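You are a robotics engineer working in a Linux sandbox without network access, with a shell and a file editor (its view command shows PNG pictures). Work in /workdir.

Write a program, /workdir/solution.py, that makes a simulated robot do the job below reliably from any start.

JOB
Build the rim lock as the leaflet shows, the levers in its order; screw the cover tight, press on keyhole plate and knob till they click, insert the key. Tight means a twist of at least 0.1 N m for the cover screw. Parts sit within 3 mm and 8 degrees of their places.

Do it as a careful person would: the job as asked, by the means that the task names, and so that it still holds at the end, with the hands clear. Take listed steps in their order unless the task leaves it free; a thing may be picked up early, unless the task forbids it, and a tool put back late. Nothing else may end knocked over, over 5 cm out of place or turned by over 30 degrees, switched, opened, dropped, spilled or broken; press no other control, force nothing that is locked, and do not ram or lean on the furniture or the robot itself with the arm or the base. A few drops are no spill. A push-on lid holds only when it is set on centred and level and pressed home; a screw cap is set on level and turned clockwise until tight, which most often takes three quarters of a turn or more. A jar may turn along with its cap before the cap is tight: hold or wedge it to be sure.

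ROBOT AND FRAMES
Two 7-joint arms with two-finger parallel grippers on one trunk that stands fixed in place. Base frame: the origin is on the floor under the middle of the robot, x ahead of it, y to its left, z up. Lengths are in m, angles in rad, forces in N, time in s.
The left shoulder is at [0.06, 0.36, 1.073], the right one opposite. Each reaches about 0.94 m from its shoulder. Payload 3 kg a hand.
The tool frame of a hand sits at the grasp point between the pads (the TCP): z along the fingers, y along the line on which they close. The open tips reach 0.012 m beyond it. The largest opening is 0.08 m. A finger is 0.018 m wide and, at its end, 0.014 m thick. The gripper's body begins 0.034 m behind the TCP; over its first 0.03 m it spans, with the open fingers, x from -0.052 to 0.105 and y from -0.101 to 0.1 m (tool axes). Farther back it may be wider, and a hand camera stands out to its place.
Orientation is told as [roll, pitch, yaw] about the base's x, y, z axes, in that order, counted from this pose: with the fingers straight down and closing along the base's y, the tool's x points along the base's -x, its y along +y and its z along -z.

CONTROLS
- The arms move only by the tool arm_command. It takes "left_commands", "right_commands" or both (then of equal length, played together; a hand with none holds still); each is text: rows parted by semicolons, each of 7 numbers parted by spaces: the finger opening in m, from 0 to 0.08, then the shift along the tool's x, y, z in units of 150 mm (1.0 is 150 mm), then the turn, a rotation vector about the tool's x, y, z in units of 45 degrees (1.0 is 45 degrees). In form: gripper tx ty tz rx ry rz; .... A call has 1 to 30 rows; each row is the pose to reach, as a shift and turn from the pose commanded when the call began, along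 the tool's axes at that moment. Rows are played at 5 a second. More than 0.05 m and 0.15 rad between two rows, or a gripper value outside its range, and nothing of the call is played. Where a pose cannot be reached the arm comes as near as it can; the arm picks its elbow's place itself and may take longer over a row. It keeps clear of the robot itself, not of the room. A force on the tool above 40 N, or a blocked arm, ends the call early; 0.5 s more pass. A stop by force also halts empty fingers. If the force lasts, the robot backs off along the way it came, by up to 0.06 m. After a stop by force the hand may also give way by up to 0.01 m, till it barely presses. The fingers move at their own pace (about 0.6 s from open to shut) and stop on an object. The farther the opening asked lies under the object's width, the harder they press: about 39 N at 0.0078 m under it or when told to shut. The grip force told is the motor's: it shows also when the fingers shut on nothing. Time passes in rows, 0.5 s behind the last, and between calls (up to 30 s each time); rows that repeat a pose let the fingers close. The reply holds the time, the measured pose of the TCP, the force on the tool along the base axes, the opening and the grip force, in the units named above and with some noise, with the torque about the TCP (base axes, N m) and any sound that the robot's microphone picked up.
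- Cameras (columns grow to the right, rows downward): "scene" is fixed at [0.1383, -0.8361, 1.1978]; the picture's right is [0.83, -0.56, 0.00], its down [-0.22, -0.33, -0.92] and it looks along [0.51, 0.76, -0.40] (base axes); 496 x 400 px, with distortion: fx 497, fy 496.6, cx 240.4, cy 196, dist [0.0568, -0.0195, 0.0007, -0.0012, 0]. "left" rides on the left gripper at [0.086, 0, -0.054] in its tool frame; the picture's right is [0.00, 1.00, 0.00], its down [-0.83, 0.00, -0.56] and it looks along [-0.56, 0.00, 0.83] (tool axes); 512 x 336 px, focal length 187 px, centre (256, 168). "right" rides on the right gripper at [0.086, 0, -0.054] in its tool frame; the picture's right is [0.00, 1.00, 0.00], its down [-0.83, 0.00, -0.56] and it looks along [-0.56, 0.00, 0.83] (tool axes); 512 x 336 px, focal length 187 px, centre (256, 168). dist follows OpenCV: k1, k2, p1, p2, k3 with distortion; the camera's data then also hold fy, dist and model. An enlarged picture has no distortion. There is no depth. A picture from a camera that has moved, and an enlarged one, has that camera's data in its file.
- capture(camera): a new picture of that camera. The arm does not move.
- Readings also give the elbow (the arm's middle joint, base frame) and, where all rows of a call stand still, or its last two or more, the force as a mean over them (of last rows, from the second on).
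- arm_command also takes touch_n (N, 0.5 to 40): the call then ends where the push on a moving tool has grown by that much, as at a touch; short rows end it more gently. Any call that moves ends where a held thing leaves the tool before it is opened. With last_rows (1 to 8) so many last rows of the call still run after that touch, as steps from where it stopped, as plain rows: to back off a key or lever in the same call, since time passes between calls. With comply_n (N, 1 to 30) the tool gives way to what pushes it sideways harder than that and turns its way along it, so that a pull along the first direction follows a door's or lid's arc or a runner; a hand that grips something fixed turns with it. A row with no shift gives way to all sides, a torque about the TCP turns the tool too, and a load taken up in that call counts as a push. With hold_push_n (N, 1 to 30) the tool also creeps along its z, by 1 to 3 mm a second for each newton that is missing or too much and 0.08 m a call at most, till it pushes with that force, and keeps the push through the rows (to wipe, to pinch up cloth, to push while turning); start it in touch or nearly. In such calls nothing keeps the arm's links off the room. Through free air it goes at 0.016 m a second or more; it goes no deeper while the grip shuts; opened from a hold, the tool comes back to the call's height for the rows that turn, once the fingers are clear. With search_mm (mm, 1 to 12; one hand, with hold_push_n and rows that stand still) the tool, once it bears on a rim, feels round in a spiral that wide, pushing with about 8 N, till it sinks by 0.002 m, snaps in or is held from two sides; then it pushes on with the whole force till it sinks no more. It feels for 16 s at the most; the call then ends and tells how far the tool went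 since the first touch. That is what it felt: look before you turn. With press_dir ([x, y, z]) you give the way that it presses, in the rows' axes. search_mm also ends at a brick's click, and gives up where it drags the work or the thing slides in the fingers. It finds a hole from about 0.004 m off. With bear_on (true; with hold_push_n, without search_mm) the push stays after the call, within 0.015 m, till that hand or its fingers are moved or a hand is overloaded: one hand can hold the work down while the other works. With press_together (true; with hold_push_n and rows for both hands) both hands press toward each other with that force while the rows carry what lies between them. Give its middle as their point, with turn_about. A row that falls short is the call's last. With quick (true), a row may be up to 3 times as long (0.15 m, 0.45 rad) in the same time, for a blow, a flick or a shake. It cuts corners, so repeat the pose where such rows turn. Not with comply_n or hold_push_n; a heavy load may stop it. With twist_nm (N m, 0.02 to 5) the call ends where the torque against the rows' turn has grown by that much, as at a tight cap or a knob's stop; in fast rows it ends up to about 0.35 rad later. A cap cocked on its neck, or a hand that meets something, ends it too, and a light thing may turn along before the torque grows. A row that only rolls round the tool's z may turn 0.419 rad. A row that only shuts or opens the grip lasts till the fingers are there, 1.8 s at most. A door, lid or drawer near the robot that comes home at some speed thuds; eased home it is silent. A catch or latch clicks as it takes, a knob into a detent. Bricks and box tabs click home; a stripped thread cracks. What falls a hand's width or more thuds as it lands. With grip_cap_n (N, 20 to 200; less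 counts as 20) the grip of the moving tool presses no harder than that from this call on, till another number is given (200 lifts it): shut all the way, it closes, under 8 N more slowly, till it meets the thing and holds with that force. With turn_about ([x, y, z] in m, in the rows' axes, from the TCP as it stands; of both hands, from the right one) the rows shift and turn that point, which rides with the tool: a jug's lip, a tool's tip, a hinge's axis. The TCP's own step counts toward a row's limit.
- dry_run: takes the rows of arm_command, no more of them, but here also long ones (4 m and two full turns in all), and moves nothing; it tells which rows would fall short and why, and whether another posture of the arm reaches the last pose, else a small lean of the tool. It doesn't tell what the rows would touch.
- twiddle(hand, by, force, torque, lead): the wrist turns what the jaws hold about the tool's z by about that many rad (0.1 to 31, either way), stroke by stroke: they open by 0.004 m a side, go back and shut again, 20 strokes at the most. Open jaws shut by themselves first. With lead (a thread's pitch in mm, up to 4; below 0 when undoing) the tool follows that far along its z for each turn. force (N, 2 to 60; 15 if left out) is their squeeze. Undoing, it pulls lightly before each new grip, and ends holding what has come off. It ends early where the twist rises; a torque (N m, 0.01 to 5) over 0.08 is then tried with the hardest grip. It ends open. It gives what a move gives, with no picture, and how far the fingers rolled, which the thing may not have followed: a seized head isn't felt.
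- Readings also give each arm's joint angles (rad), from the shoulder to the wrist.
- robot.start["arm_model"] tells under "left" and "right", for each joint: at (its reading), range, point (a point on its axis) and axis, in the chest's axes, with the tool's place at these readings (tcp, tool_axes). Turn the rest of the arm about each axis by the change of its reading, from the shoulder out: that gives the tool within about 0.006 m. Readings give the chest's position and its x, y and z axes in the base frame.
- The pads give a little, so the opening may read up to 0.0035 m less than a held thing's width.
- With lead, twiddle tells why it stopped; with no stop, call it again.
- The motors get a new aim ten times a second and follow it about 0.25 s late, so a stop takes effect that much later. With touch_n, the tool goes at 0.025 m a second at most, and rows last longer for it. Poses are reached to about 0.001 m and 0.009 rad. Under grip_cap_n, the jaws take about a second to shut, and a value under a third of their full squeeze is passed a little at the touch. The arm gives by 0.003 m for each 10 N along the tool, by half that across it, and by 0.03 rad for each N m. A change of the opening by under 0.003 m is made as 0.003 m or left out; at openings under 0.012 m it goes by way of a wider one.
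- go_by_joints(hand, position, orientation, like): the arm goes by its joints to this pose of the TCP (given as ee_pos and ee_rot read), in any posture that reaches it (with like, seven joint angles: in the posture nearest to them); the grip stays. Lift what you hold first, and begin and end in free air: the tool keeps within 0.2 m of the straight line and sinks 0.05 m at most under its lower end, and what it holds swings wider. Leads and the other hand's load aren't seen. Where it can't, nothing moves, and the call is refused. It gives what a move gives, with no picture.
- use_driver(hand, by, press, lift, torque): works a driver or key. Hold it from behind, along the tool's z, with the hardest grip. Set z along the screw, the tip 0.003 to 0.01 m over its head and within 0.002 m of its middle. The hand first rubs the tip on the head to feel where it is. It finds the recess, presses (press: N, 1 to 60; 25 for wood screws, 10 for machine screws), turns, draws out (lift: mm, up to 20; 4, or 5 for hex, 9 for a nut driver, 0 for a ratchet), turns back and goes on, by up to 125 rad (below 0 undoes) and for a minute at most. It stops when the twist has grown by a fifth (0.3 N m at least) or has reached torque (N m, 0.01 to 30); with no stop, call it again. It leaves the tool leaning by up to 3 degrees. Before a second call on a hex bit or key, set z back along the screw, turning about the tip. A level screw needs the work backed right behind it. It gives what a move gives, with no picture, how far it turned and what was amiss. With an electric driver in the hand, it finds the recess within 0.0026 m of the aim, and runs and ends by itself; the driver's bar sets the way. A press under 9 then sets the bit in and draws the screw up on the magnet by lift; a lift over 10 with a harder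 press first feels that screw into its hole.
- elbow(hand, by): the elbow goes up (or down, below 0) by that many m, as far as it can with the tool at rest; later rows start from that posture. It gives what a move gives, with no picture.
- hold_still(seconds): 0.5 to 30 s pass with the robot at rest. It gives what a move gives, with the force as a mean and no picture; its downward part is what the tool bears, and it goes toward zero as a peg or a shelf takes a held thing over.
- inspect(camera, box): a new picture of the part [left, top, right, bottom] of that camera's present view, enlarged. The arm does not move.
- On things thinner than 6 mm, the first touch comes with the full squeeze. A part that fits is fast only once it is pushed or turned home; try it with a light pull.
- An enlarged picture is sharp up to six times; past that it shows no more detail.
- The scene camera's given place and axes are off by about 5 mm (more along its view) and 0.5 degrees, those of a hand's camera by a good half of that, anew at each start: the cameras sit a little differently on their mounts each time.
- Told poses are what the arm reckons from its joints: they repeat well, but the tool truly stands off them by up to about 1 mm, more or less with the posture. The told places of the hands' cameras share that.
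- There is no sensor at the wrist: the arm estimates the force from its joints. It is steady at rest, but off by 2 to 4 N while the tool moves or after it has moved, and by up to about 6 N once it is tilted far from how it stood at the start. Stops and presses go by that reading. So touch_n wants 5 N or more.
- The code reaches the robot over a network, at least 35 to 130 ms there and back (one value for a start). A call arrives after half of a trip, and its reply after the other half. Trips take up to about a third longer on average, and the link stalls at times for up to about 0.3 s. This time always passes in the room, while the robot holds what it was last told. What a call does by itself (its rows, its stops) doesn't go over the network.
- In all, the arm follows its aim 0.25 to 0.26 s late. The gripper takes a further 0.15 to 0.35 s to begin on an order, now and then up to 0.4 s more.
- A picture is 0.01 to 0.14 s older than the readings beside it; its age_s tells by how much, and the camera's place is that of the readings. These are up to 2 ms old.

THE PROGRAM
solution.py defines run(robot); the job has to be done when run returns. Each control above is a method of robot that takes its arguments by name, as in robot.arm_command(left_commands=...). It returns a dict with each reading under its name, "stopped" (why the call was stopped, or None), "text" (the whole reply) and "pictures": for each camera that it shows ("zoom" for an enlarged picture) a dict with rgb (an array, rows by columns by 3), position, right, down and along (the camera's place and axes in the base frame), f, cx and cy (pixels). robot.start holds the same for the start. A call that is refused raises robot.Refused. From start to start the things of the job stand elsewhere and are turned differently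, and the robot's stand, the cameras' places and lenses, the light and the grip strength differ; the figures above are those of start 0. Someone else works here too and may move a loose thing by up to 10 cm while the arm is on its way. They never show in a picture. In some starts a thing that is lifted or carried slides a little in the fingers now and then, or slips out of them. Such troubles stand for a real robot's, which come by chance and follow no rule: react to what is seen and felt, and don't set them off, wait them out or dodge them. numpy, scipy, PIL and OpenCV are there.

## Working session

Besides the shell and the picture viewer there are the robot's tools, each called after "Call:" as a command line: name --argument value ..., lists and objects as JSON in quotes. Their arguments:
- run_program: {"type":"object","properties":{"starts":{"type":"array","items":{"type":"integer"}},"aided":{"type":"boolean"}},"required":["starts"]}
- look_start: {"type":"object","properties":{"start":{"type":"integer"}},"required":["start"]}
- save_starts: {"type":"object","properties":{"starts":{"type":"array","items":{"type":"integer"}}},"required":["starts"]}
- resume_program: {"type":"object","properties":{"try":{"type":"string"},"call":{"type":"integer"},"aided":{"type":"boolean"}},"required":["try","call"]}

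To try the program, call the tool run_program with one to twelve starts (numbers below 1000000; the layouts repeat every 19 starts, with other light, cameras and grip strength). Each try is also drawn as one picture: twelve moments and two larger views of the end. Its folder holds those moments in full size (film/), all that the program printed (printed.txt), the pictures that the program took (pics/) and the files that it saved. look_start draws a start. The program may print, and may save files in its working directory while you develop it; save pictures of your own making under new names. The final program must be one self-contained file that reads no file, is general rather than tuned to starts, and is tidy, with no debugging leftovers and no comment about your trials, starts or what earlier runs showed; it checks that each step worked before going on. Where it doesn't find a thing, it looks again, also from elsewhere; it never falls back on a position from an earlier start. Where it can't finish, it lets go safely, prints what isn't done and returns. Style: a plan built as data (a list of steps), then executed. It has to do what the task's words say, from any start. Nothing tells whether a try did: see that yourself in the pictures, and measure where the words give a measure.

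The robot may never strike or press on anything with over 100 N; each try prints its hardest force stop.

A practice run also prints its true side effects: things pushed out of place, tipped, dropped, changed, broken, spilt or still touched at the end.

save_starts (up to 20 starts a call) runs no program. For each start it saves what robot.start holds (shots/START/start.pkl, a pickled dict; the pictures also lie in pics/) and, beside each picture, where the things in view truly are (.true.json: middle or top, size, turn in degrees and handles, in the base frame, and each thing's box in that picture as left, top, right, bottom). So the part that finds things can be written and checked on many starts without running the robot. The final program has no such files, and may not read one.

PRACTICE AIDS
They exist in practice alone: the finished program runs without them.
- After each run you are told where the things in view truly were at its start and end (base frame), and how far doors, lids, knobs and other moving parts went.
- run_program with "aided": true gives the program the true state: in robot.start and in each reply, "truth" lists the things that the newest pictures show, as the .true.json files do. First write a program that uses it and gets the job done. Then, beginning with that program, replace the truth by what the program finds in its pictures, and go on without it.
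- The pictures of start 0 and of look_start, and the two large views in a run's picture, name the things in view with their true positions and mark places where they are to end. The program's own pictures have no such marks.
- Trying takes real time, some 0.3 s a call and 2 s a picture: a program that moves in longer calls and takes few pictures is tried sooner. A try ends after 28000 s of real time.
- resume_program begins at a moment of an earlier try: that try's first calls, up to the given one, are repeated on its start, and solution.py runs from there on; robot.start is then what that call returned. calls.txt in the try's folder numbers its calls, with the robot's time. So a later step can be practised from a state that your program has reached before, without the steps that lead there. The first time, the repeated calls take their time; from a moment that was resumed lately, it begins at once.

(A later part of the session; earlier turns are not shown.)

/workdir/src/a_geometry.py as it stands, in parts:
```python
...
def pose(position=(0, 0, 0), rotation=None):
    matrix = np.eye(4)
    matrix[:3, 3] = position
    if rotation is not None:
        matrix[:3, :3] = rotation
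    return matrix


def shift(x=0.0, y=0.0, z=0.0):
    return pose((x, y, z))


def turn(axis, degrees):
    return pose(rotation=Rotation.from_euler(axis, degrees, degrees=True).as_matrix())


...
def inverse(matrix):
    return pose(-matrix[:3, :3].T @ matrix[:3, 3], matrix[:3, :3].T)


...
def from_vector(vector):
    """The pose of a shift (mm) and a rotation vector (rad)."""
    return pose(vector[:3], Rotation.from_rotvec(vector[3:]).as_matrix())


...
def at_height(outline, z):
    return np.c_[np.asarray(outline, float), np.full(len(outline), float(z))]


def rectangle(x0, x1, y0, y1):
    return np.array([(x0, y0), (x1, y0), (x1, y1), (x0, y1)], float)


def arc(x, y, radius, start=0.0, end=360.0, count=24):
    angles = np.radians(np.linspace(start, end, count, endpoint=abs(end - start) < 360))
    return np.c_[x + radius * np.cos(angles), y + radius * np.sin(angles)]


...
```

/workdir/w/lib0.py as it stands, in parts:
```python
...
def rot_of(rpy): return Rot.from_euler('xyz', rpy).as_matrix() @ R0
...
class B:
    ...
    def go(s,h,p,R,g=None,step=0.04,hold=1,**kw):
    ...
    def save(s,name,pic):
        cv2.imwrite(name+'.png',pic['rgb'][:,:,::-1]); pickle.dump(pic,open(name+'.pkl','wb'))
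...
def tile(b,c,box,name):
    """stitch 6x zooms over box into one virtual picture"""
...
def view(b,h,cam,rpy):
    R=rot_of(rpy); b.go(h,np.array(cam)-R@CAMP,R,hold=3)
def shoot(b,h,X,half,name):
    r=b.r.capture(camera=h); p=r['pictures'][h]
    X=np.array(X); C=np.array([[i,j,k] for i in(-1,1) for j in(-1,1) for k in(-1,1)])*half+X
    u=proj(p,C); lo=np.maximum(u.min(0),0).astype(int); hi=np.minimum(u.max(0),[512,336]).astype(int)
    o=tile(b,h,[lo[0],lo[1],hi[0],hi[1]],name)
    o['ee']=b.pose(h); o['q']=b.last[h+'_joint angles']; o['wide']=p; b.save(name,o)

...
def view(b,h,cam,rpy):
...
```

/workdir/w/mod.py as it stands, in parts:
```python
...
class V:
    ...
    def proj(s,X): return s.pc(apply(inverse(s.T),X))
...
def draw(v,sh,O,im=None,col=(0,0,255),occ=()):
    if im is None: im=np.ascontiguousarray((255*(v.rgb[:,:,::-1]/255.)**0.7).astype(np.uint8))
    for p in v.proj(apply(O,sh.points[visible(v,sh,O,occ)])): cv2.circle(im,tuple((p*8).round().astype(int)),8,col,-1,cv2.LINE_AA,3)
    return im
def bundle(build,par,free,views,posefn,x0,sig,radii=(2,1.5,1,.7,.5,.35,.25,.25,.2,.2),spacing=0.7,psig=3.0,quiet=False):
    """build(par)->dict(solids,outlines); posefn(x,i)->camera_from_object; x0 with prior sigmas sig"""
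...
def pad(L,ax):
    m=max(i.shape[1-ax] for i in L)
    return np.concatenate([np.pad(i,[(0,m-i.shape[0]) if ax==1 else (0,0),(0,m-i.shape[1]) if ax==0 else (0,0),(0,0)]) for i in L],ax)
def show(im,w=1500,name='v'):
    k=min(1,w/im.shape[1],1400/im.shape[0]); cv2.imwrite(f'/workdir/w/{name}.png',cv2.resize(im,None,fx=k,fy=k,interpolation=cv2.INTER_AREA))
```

View /workdir/w/v.png

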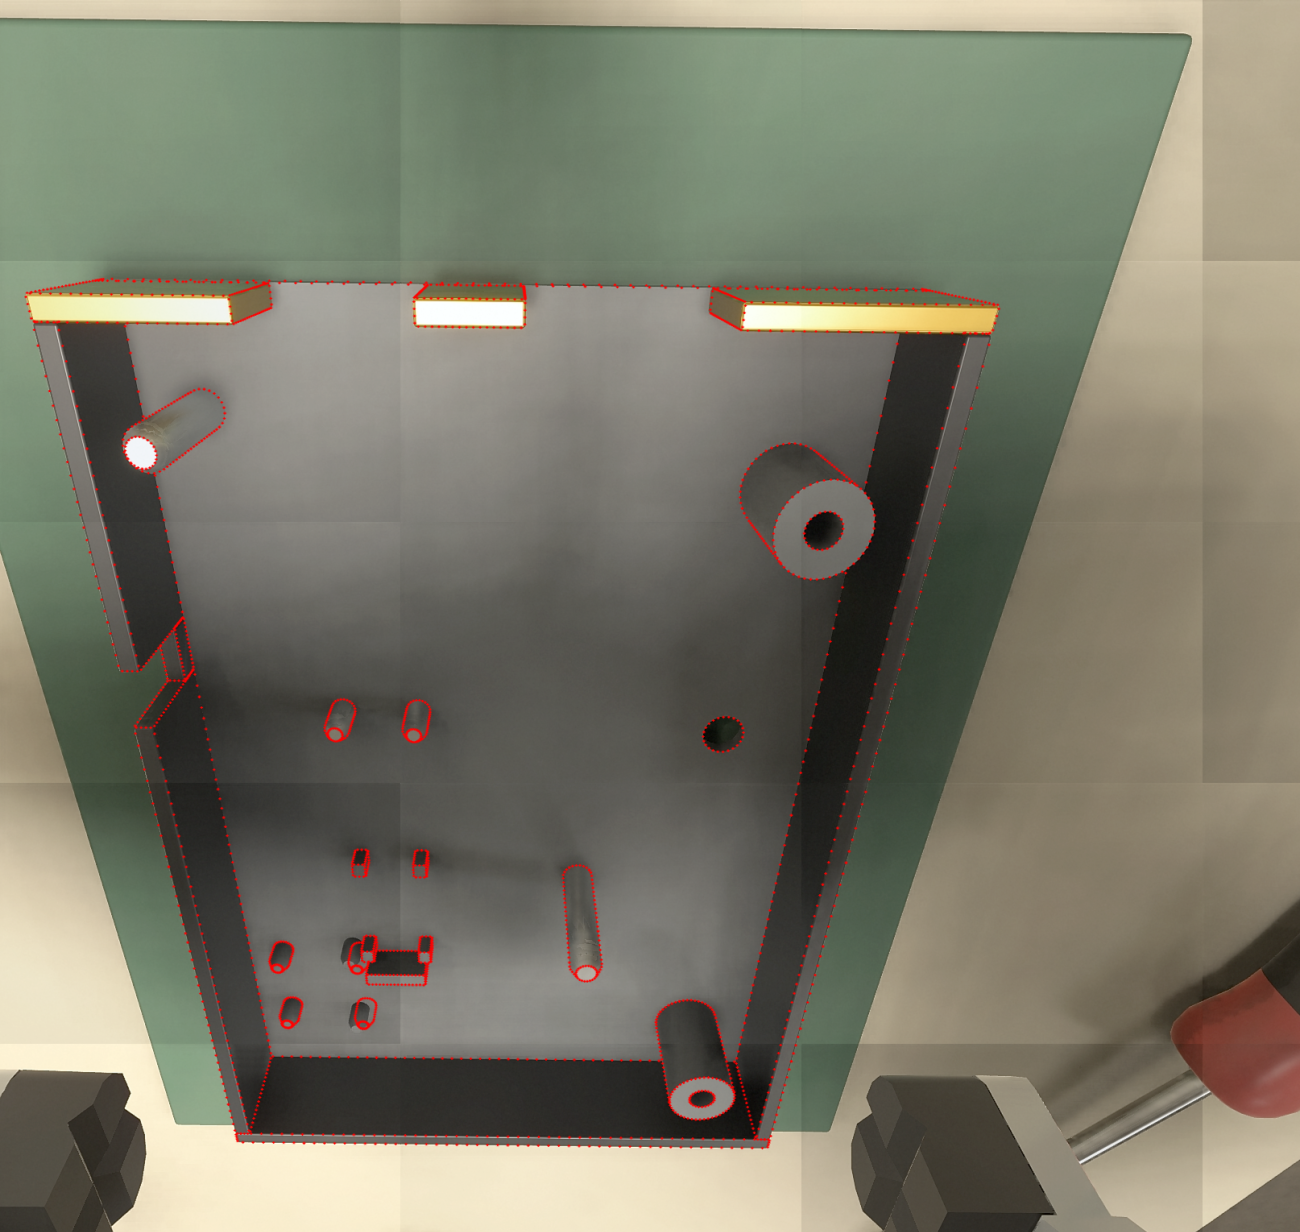

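```bash
cd /workdir
cat w/lib0.py > solution.py; cat >> solution.py <<'E'
def orbit(b,h,c,half,name,azs,d=0.075,z=0.115):
    c=np.array(c)
    for i,a in enumerate(azs):
        a=np.radians(a)
        view(b,h,c+[-d*np.cos(a),-d*np.sin(a),z],[0,0,a]); shoot(b,h,c,half,f'{name}_{i}')
    view(b,h,c+[-d,0,z+0.03],[0,0,0])
def fingers(b,h):
    p,R=b.cmd[h]
    for g in [0.08,0.05,0.02,0.0]:
        r=b.go(h,p,R,g=g,hold=8); w=r[h+'_gripper_width']
        for sgn in ([-1,1] if g>0.03 else [0]):
            u=256+sgn*(w/2+0.008)/0.092*187
            o=tile(b,h,[int(u-41),220,int(u+42),328],'x'); o['w']=w; b.save(f'fing_{h}_{int(g*1000)}_{sgn}',o)
    b.go(h,p,R,g=0.08,hold=5)
def run(robot):
    b=B(robot)
    b.go('left',[0.7,0.5,0.95],rot_of([0,0,0]));b.go('left',[0.7,0.5,0.83],rot_of([0,0,0])); fingers(b,'left')
    b.go('right',[0.7,-0.6,0.95],rot_of([0,0,0]));b.go('right',[0.7,-0.6,0.83],rot_of([0,0,0])); fingers(b,'right')
    orbit(b,'right',[0.698,-0.454,0.746],[0.065,0.085,0.005],'cover',[8,100,-80],d=0.09,z=0.13)
    orbit(b,'right',[0.828,-0.314,0.758],[0.012,0.012,0.01],'snib',[0,70,-70])
    orbit(b,'right',[0.81,-0.27,0.758],[0.03,0.035,0.004],'link',[0,70,-70])
    orbit(b,'right',[0.73,-0.315,0.758],[0.016,0.016,0.005],'plate',[0,90,-70,-170],z=0.15)
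    orbit(b,'right',[0.73,-0.25,0.77],[0.022,0.022,0.025],'knob',[0,-90,-170],d=0.12,z=0.14)
    orbit(b,'right',[0.664,-0.315,0.79],[0.02,0.01,0.04],'key',[0,90,-60],d=0.14,z=0.12)
    orbit(b,'right',[0.664,-0.242,0.78],[0.01,0.01,0.02],'spindle',[0,-80],d=0.12,z=0.13)
    orbit(b,'right',[0.605,-0.275,0.76],[0.015,0.045,0.007],'screws',[0,70,-70],d=0.09,z=0.14)
    orbit(b,'right',[0.62,-0.07,0.755],[0.03,0.12,0.015],'driver',[0,60],d=0.09,z=0.16)
    b.go('right',[0.55,-0.35,1.05],rot_of([0,0,0]))
    orbit(b,'left',[0.657,0.389,0.75],[0.017,0.017,0.01],'fol',[0,90,-90],z=0.1)
    orbit(b,'left',[0.646,0.261,0.752],[0.018,0.018,0.005],'rose',[0,90,-90],d=0.1,z=0.1)
    orbit(b,'left',[0.678,0.149,0.757],[0.02,0.04,0.003],'red',[-10,80,-100],z=0.11)
    orbit(b,'left',[0.845,0.304,0.75],[0.02,0.055,0.01],'latch',[0,60,-70],d=0.11)
    orbit(b,'left',[0.858,0.135,0.75],[0.02,0.065,0.01],'bolt',[0,-70],d=0.11)
E
```

```text
(no output)
```

Call:
run_program --starts '[0]'

```text
start 0: the program ran to its end; ended at 242 s after 275 calls; force stops 0; side effects: none; picture: runs/007_start0/film.png
truly, at the start (base frame, m): rim lock case middle [0.783, -0.074, 0.758], turned -69.0 degrees; dead bolt middle [0.858, 0.135, 0.75], turned -96.0 degrees; red lever middle [0.678, 0.149, 0.757], turned -101.0 degrees; yellow lever middle [0.755, 0.239, 0.757], turned -101.0 degrees; green lever middle [0.621, 0.16, 0.757], turned -101.0 degrees; blue lever middle [0.698, 0.251, 0.757], turned -101.0 degrees; white lever middle [0.735, 0.137, 0.757], turned -101.0 degrees; bevelled latch middle [0.845, 0.304, 0.749], turned -95.0 degrees; brass follower middle [0.657, 0.389, 0.75], turned -71.0 degrees; latch spring middle [0.83, -0.258, 0.759], turned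 -92.0 degrees; copper link middle [0.785, -0.282, 0.758], turned -92.0 degrees; snib slide middle [0.828, -0.314, 0.758], turned -92.0 degrees; black lock cover middle [0.698, -0.454, 0.746], turned -82.0 degrees; square spindle middle [0.664, -0.242, 0.773], turned -92.0 degrees; brass rose middle [0.646, 0.261, 0.752], turned -101.0 degrees; long door key middle [0.664, -0.315, 0.786], turned -92.0 degrees
truly, at the end (base frame, m): rim lock case middle [0.783, -0.074, 0.758], turned -69.0 degrees; dead bolt middle [0.858, 0.135, 0.75], turned -96.0 degrees; red lever middle [0.678, 0.149, 0.757], turned -101.0 degrees; yellow lever middle [0.755, 0.239, 0.757], turned -101.0 degrees; green lever middle [0.621, 0.16, 0.757], turned -101.0 degrees; blue lever middle [0.698, 0.251, 0.757], turned -101.0 degrees; white lever middle [0.735, 0.137, 0.757], turned -101.0 degrees; bevelled latch middle [0.845, 0.304, 0.749], turned -95.0 degrees; brass follower middle [0.657, 0.389, 0.75], turned -71.0 degrees; latch spring middle [0.83, -0.258, 0.759], turned -92.0 degrees; copper link middle [0.785, -0.282, 0.758], turned -92.0 degrees; snib slide middle [0.828, -0.314, 0.758], turned -92.0 degrees; black lock cover middle [0.698, -0.454, 0.746], turned -82.0 degrees; square spindle middle [0.664, -0.242, 0.773], turned -92.0 degrees; brass rose middle [0.646, 0.261, 0.752], turned -101.0 degrees; long door key middle [0.664, -0.315, 0.786], turned -92.0 degrees
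2  0.856] err [-0.1  0.3 -0.2] [ 0.29 -0.   -0.23] None
lean 0.0
right go [ 0.6581 -0.2085  0.856 ] err [ 0.2  0.4 -0.4] [-0.06 -0.01 -0.21] None
lean 0.0
right go [ 0.63  -0.242  0.886] err [ 0.1  0.5 -0.5] [ 0.23  0.11 -0.29] None
lean 0.0
right go [ 0.601 -0.275  0.846] err [ 0.   0.3 -0.5] [ 0.23  0.11 -0.29] None
lean 0.0
right go [ 0.6036 -0.2788  0.846 ] err [-0.2  0.7 -0.5] [ 0.06  0.16 -0.21] None
lean 0.0
right go [ 0.6036 -0.2712  0.846 ] err [ 0.6  0.4 -0.3] [ 0.07  0.15 -0.19] None
lean 0.0
right go [ 0.601 -0.275  0.876] err [-0.5  0.3 -0.5] [ 0.17  0.17 -0.23] None
lean 0.0
right go [ 0.616 -0.07   0.861] err [ 0.8  0.3 -0.4] [ 0.17  0.17 -0.23] None
lean 0.0
right go [ 0.618  -0.0735  0.861 ] err [0.3 0.6 0.2] [ 0.06  0.1  -0.24] None
lean 0.0
right go [ 0.616 -0.07   0.891] err [ 0.   0.4 -0.5] [ 0.23  0.11 -0.06] None
right go [ 0.55 -0.35  1.05] err [-0.5  0.4 -0.6] [ 0.11  0.11 -0.  ] None
lean 0.0
left go [0.668 0.389 0.796] err [ 0.2 -0.2 -0.3] [0. 0. 0.] None
lean 0.0
left go [0.657 0.4   0.796] err [ 0.2  0.4 -0.3] [ 0.   -0.11  0.07] None
lean 0.0
left go [0.657 0.378 0.796] err [ 0.5 -0.4  0.1] [-0.11  0.06  0.1 ] None
lean 0.0
left go [0.668 0.389 0.826] err [ 0.2 -0.1  0.2] [-0.17  0.12 -0.29] None
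lean 0.0
left go [0.632 0.261 0.798] err [-0.4  0.3  0.2] [-0.11  0.   -0.11] None
lean 0.0
left go [0.646 0.247 0.798] err [0.  0.1 0.1] [-0.11 -0.    0.01] None
lean 0.0
left go [0.646 0.275 0.798] err [-0.3  0.6  0.1] [-0.    0.17  0.05] None
lean 0.0
left go [0.632 0.261 0.828] err [0.5 0.4 0.2] [-0.17  0.   -0.06] None
lean 0.0
left go [0.6888 0.1471 0.813 ] err [-0.1 -0.1  0.2] [-0.01 -0.06 -0.2 ] None
lean 0.0
left go [0.6799 0.1598 0.813 ] err [-0.1  0.1  0.2] [ 0.08 -0.19 -0.19] None
lean 0.0
left go [0.6761 0.1382 0.813 ] err [ 0.2 -0.2  0.1] [ 0.   0.  -0.1] None
lean 0.0
left go [0.689 0.149 0.843] err [ 0.3 -0.1 -0.1] [-0.11  0.    0.  ] None
lean 0.0
left go [0.821 0.304 0.811] err [0.  0.3 0. ] [-0.11  0.    0.  ] None
lean 0.0
left go [0.833  0.2832 0.811 ] err [0.  0.4 0.2] [-0.14  0.21  0.1 ] None
lean 0.0
left go [0.8368 0.3266 0.811 ] err [-0.1 -0.1  0.2] [-0.04  0.11 -0.07] None
lean 0.0
left go [0.821 0.304 0.841] err [0.1 0.3 0. ] [-0.17  0.   -0.23] None
lean 0.09
left go [0.8383 0.1337 0.8186] err [-0.7 -0.1  0.5] [-0.16  0.14  0.1 ] None
lean 0.15
left go [0.8571 0.1557 0.8189] err [-0.4  0.2 -0.3] [-0.07  0.1  -0.01] None
lean 0.09
left go [0.8383 0.1337 0.8486] err [-0.2  0.4  0.1] [-0.16 -0.15 -0.08] None
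```

```bash
cd /workdir/w; python3 - <<'E'
from mod import *
d='/workdir/runs/007_start0/'
L=[]
for n in ['80_-1','50_-1','20_0','80_1','50_1','0_0']:
    v=V(d+f'fing_right_{n}.pkl'); print(n,v.raw['w'],v.c,v.rgb.shape); L.append((255*(v.rgb[:,:,::-1]/255.)**0.6).astype(np.uint8))
show(pad([pad(L[:3],1),pad(L[3:],1)],0),1500)
E
```

```text
80_-1 0.0801 [ 833.5 -312.5] (648, 498, 3)
50_-1 0.05 [ 653.5 -312.5] (648, 498, 3)
20_0 0.0199 [ 245.5 -312.5] (648, 498, 3)
80_1 0.0801 [-336.5 -312.5] (648, 498, 3)
50_1 0.05 [-156.5 -312.5] (648, 498, 3)
0_0 0.0 [ 245.5 -312.5] (648, 498, 3)
```

View /workdir/w/v.png

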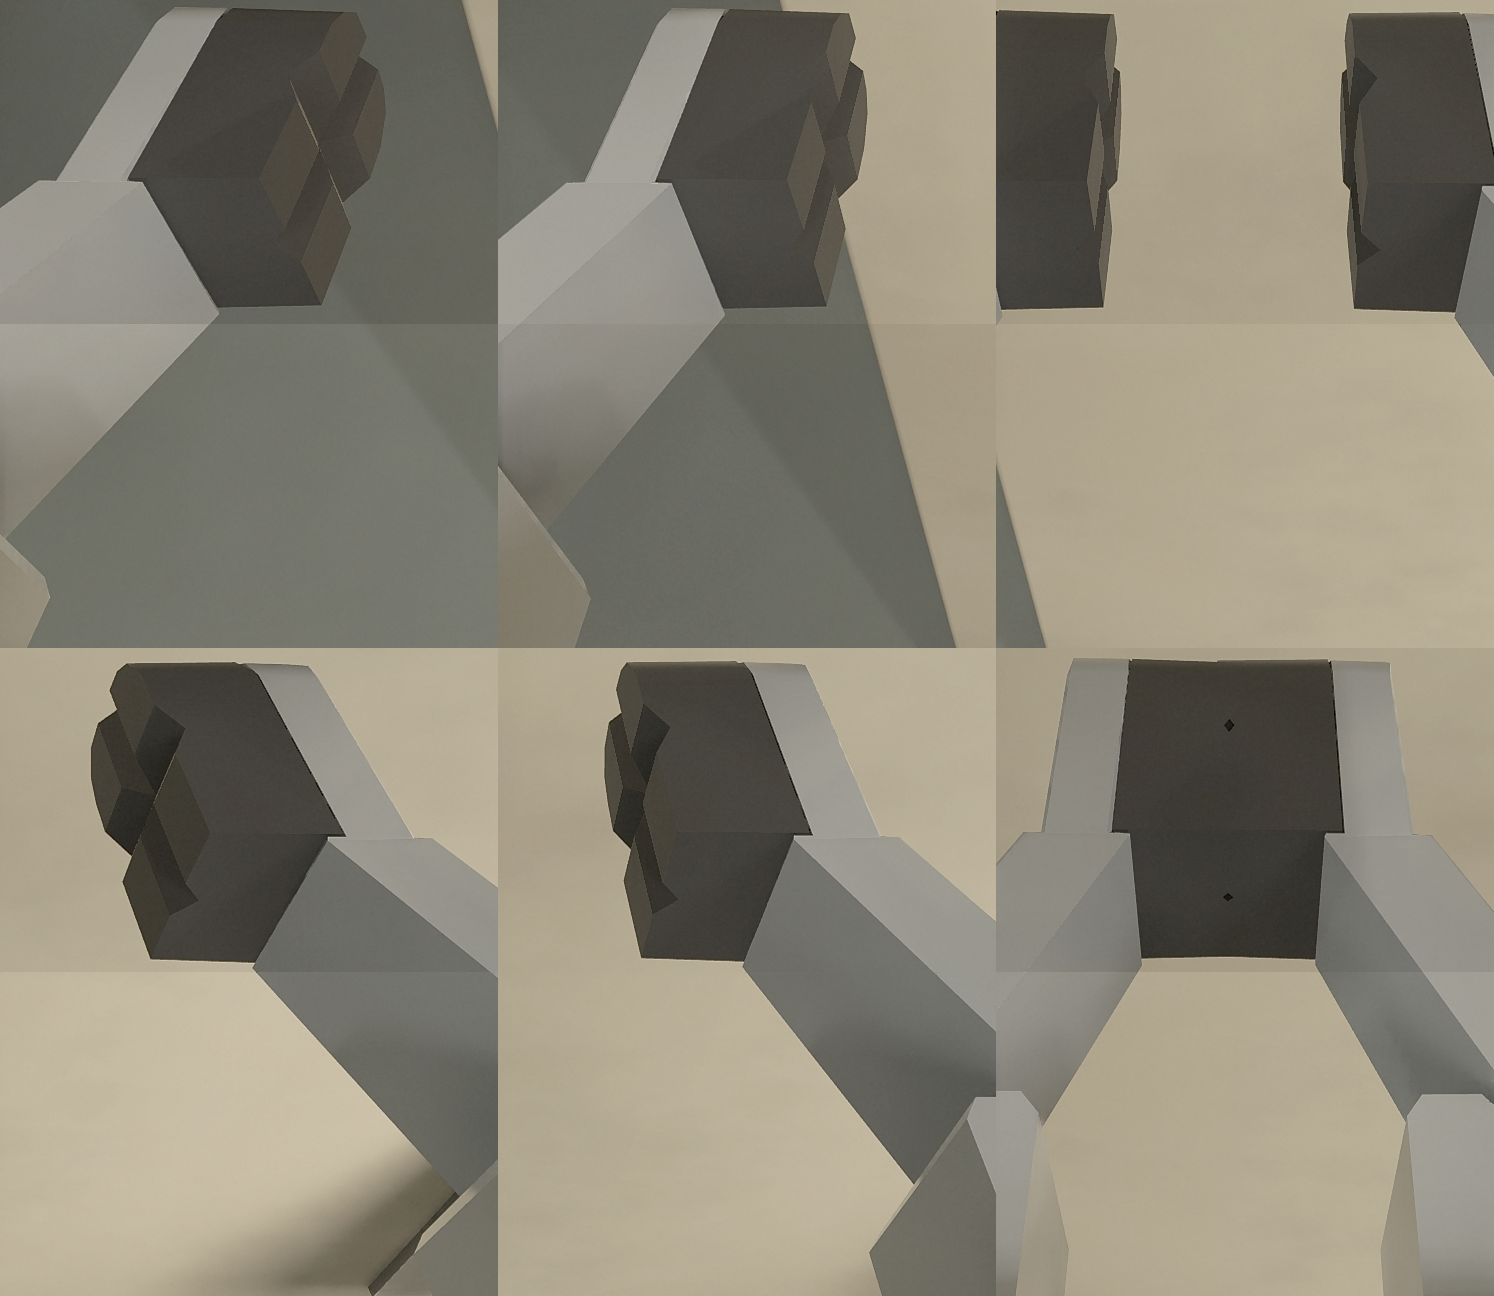

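```bash
cd /workdir/w; cat >> mod.py <<'E'
MOUNT=pose((86.1,0,-53.6),np.array([[0,1,0],[-0.8270,0,-0.5622],[-0.5622,0,0.8270]]).T); _u,_,_v=np.linalg.svd(MOUNT[:3,:3]); MOUNT[:3,:3]=_u@_v
DR=from_vector(np.r_[0.944,1.809,3.213,np.radians([0.069,-0.115,-0.23])])
E
python3 - <<'E'
from mod import *
from scipy.optimize import least_squares
d='/workdir/runs/007_start0/'
a=V(d+'fing_right_80_-1.pkl'); b=V(d+'fing_right_80_1.pkl'); a.T=b.T=MOUNT@DR
P=dict(A=((129,180),(346,187)),B=((258,179),(209,185)),C=((321,304),(151,311)),D=((218,306),(255,314)),E=((357,12),(128,15)),E2=((336,23),(147,28)),F=((367,37),(110,42)),G=((360,57),(117,61)),H=((378,69),(97,75)),I=((386,110),(91,116)),J=((371,177),(105,183)),K=((351,228),(123,233)),
 b1=((143,182),(328,190)),b2=((219,314),(253,320)),b3=((5,535),(458,545)),t1=((175,8),(308,18)),t2=((56,179),(412,189)),t3=((226,11),(245,19)),b4=((40,181),(433,190)),gv=((289,80),(185,81)),gw=((320,55),(155,58)),gx=((305,112),(171,116)),gy=((276,233),(185,236)),gz=((301,262),(170,266)),k=((50,597),(368,637)))
for n,(u,w) in P.items():
    r=least_squares(lambda x:np.r_[a.proj(np.array([x[0],-40-x[1],x[2]]))-u,b.proj(np.array([x[0],40+x[1],x[2]]))-w],[0,0,0]); print(n,r.x.round(2),r.fun.round(1))
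E
```

```text
A [ 1.88 14.   -1.44] [-0.   0.1  0.  -0.1]
B [ 20.9   -6.57 -13.22] [-0.   0.3  0.  -0.3]
C [-2.   -2.87 -8.95] [-0.   0.9  0.  -0.9]
D [-4.24  5.92 -8.  ] [-0.   0.9  0.  -0.9]
E [-32.76  20.51  43.75] [ 0.  -0.7 -0.   0.7]
E2 [-20.2   15.61  31.65] [-0.   0.2  0.  -0.2]
F [ 5.34 -1.56  9.47] [-0.   0.4  0.  -0.4]
G [ 3.51 -0.74  8.91] [ 0.  -0.2 -0.   0.2]
H [ 8.69 -5.21  3.71] [-0.   0.9  0.  -0.9]
I [-2.25 -2.06  7.73] [-0.   0.9  0.  -0.9]
J [-5.01 -1.7   3.18] [-0.   0.8  0.  -0.8]
K [-2.23 -2.85 -2.88] [-0.   0.2  0.  -0.2]
b1 [12.95  5.44 -8.54] [-0.   0.7  0.  -0.7]
b2 [-1.5   4.14 -9.89] [ 0.  -0.1 -0.   0.1]
b3 [  8.75   5.03 -27.06] [-0.   0.5  0.  -0.5]
t1 [-14.58  30.64  28.76] [-0.  2.  0. -2.]
t2 [ 20.69   5.58 -13.22] [-0.   1.3  0.  -1.3]
t3 [24.5  -1.48 -3.8 ] [-0.   1.3  0.  -1.3]
b4 [ 9.19 15.27 -6.16] [-0.   0.7  0.  -0.7]
gv [11.8  -0.33  0.63] [ 0. -2. -0.  2.]
gw [10.66 -1.19  3.65] [ 0.  -0.8 -0.   0.8]
gx [2.36 2.45 4.4 ] [ 0.  -0.5 -0.   0.5]
gy [ 27.85 -12.59 -20.45] [ 0.  -1.2 -0.   1.2]
gz [ 5.02 -3.46 -9.51] [ 0.  -0.6 -0.   0.6]
k [ 48.97 -21.99 -42.15] [ -0.1  15.8   0.1 -15.8]
```

```bash
cd /workdir/w; python3 - <<'E'
from mod import *
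from scipy.optimize import least_squares
d='/workdir/runs/007_start0/'
a=V(d+'fing_right_80_-1.pkl'); b=V(d+'fing_right_80_1.pkl'); c=V(d+'fing_right_50_-1.pkl'); a.T=b.T=c.T=MOUNT@DR
P=dict(A=((129,180),(346,187),(160,179)),B=((258,179),(209,185),(289,180)),C=((321,304),(151,311),(328,305)),D=((218,306),(255,314),(226,307)),E=((357,12),(128,15),(351,14)),F=((367,37),(110,42),(358,38)),G=((360,57),(117,61),(352,58)),H=((378,69),(97,75),(365,70)),I=((386,110),(91,116),(369,111)),J=((371,177),(105,183),(360,178)),K=((351,228),(123,233),(347,229)),
 b1=((143,182),(328,190),(173,183)),b2=((219,314),(253,320),(227,315)),t1=((175,8),(308,18),(171,9)),t2=((56,179),(412,189),(87,181)),t3=((226,11),(245,19),(226,12)),b4=((40,181),(433,190),(69,183)),gy=((276,233),(185,236),(304,232)),gz=((301,262),(170,266),(316,262)),k=((50,597),None,(92,598)))
for n,(u,w,q) in P.items():
    r=least_squares(lambda x:np.r_[a.proj(np.array([x[0],-40.05-x[1],x[2]]))-u,c.proj(np.array([x[0],-25-x[1],x[2]]))-q,b.proj(np.array([x[0],40.05+x[1],x[2]]))-w if w else []],[0,0,0]); print(n,r.x.round(2),r.fun.round(1))
E
```

```text
A [ 9.21  9.08 -5.96] [-1.1 -0.6 -0.2  1.4 -1.3 -0.8]
B [ 8.12  0.29 -5.22] [ 2.5  0.2  0.4  0.2  2.9 -0.3]
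C [-9.34  0.31 -5.2 ] [ 0.9  0.6  0.1  0.6  1.1 -1.2]
D [-8.83  8.31 -5.66] [ 0.6  0.6  0.1  0.6  0.7 -1.2]
E [ 6.48 -0.13 11.19] [-3.5 -0.1 -0.5 -1.2 -4.   1.3]
F [ 1.75  0.17 12.32] [ 0.5  0.3  0.1  0.1  0.5 -0.4]
G [ 0.85  0.52 10.93] [ 0.3 -0.   0.  -0.2  0.4  0.3]
H [-3.09  0.29 12.58] [ 1.5  0.7  0.2  0.5  1.8 -1.1]
I [-7.93  0.43 11.74] [ 0.6  0.7  0.1  0.5  0.7 -1.1]
J [-9.59  0.26  6.07] [ 0.5  0.6  0.1  0.4  0.6 -1. ]
K [-9.67  0.35  1.42] [ 0.9  0.1  0.1  0.   1.  -0.2]
b1 [ 8.08  8.58 -5.49] [ 0.9  0.4  0.1  0.5  1.  -0.9]
b2 [-9.51  8.29 -5.89] [ 1.  -0.   0.2 -0.1  1.2  0.1]
t1 [ 7.06 14.91 10.89] [-2.3  1.4 -0.3  1.2 -2.6 -2.6]
t2 [ 8.07 14.81 -5.34] [ 2.5  1.2  0.4  0.2  2.8 -1.3]
t3 [ 6.57 10.36 11.06] [ 3.2  0.9  0.5  0.7  3.7 -1.6]
b4 [ 7.96 16.14 -5.4 ] [ 0.2  0.8  0.  -0.2  0.2 -0.6]
gy [ 2.9  -0.16 -6.12] [ 5.4 -1.5  0.8  0.6  6.2  0.9]
gz [-2.85  0.19 -5.2 ] [ 1.2 -0.7  0.2  0.2  1.3  0.5]
k [-10.87  11.97 -23.94] [ 0.  -0.1 -0.   0.1]
```

```bash
cd /workdir/w; cat > m_fing.py <<'E'
from mod import *
par=dict(w=9,z0=-5.5,zt=12.2,r=2.8,g=2.8,gd=1.7,gz=3.4,t=8.5,T=14.6,bw=8.8,by0=8.4,by1=12,bw1=10.5,bo=16,bo1=24,bz=-5.6,y0=0,w2=8.9,zt2=12.1,r2=2.8)
def rounded(x0,w,z0,zt,r): return np.vstack([[(x0,z0),(w,z0)],arc(w-r,zt-r,r,0,90,5),[(x0,zt)]])
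def build(p):
    globals().update(p); S=[]
    xz=lambda o,y,s:np.c_[s*o[:,0],np.full(len(o),y),o[:,1]]
    for s in(-1,1):
        S.append(np.vstack([xz(rounded(g,w,gz+g,zt,r),y0,s),xz(rounded(0,w,gz,zt,r),gd,s)]))
        S.append(np.vstack([xz(rectangle(g,w,z0,gz-g),y0,s),xz(rectangle(0,w,z0,gz),gd,s)]))
    o=rounded(0,w,z0,zt,r)[1:-1]; S.append(np.vstack([xz(o,y,s) for y in(gd,t) for s in(-1,1)]))
    o=rounded(0,w2,bz,zt2,r2)[1:-1]; S.append(np.vstack([xz(o,y,s) for y in(t,T) for s in(-1,1)]))
    S.append(np.vstack([at_height(rectangle(-bw,bw,by0,bo),bz),at_height(rectangle(-bw1,bw1,by1,bo1),-24)]))
    return dict(solids=S)
if __name__=='__main__':
  for h in ['right','left']:
    d='/workdir/runs/007_start0/'; vs=[];F=[]
    for n,s in [('80_-1',-1),('80_1',1),('50_-1',-1),('50_1',1),('20_0',1),('20_0',-1)]:
        v=V(d+f'fing_{h}_{n}.pkl'); vs.append(v); F.append(turn('z',90-90*s)@shift(y=v.raw['w']*500))
    if h=='right':
        pf=lambda x,i:inverse(MOUNT@DR@from_vector(x))@F[i]
        p,x,sh=bundle(build,par,[k for k in par],vs,pf,np.zeros(6),[.3,.5,.3,.0005,.0005,.0005],radii=(1,1,.7,.7,.5,.35,.25,.25,.2,.2),spacing=0.4); print(x[:3],np.degrees(x[3:]))
        _,x2,_=bundle(build,p,[],vs,pf,x,[3,3,3,.01,.01,.01],radii=(.5,.35,.25,.25,.2,.2),spacing=0.4); print(x2[:3],np.degrees(x2[3:]))
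        _,x2,_=bundle(build,p,[],vs[:2],pf,x,[3,3,3,.01,.01,.01],radii=(.5,.35,.25,.25,.2,.2),spacing=0.4); print(x2[:3],np.degrees(x2[3:]))
        show(pad([draw(vs[i],sh,vs[i].T@pf(x,i)) for i in(0,1,4)],1)); pickle.dump(p,open('fing.pkl','wb'))
    else:
        pf=lambda x,i:inverse(MOUNT@from_vector(x))@F[i]
        _,x,_=bundle(build,p,[],vs,pf,np.zeros(6),[3,3,3,.005,.005,.005],radii=(6,5,4,3,3,2,2,1.5,1,1,.7,.7,.5,.35,.25,.25,.2,.2),spacing=0.4); print(x[:3],np.degrees(x[3:]))
        show(pad([draw(vs[i],sh,vs[i].T@pf(x,i)) for i in(0,1,4)],1),name='v2')
E
python3 m_fing.py; python3 -c "
import cv2,numpy as np;cv2.imwrite('v.png',np.vstack([cv2.imread('v.png'),cv2.imread('v2.png')[:400]]))"
```

```text
n 2826 median |e| 0.027
w=8.78  z0=-5.49  zt=12.06  r=4.47  g=2.16  gd=1.59  gz=3.37  t=8.19  T=14.37  bw=9.01  by0=8.19  by1=11.76  bw1=10.74?  bo=15.64  bo1=25.92?  bz=-5.92  y0=0.06  w2=8.93  zt2=12.19?  r2=4.70?
[ 0.099 -0.179 -0.177] [ 0.002 -0.001 -0.04 ]
n 2833 median |e| 0.027

[ 0.037 -0.16  -0.191] [ 0.017  0.024 -0.069]
n 1113 median |e| 0.029

[ 0.059 -0.173 -0.19 ] [ 0.01   0.014 -0.064]
n 1924 median |e| 0.097

[2.019 0.735 4.038] [-0.078 -0.207  0.045]
```

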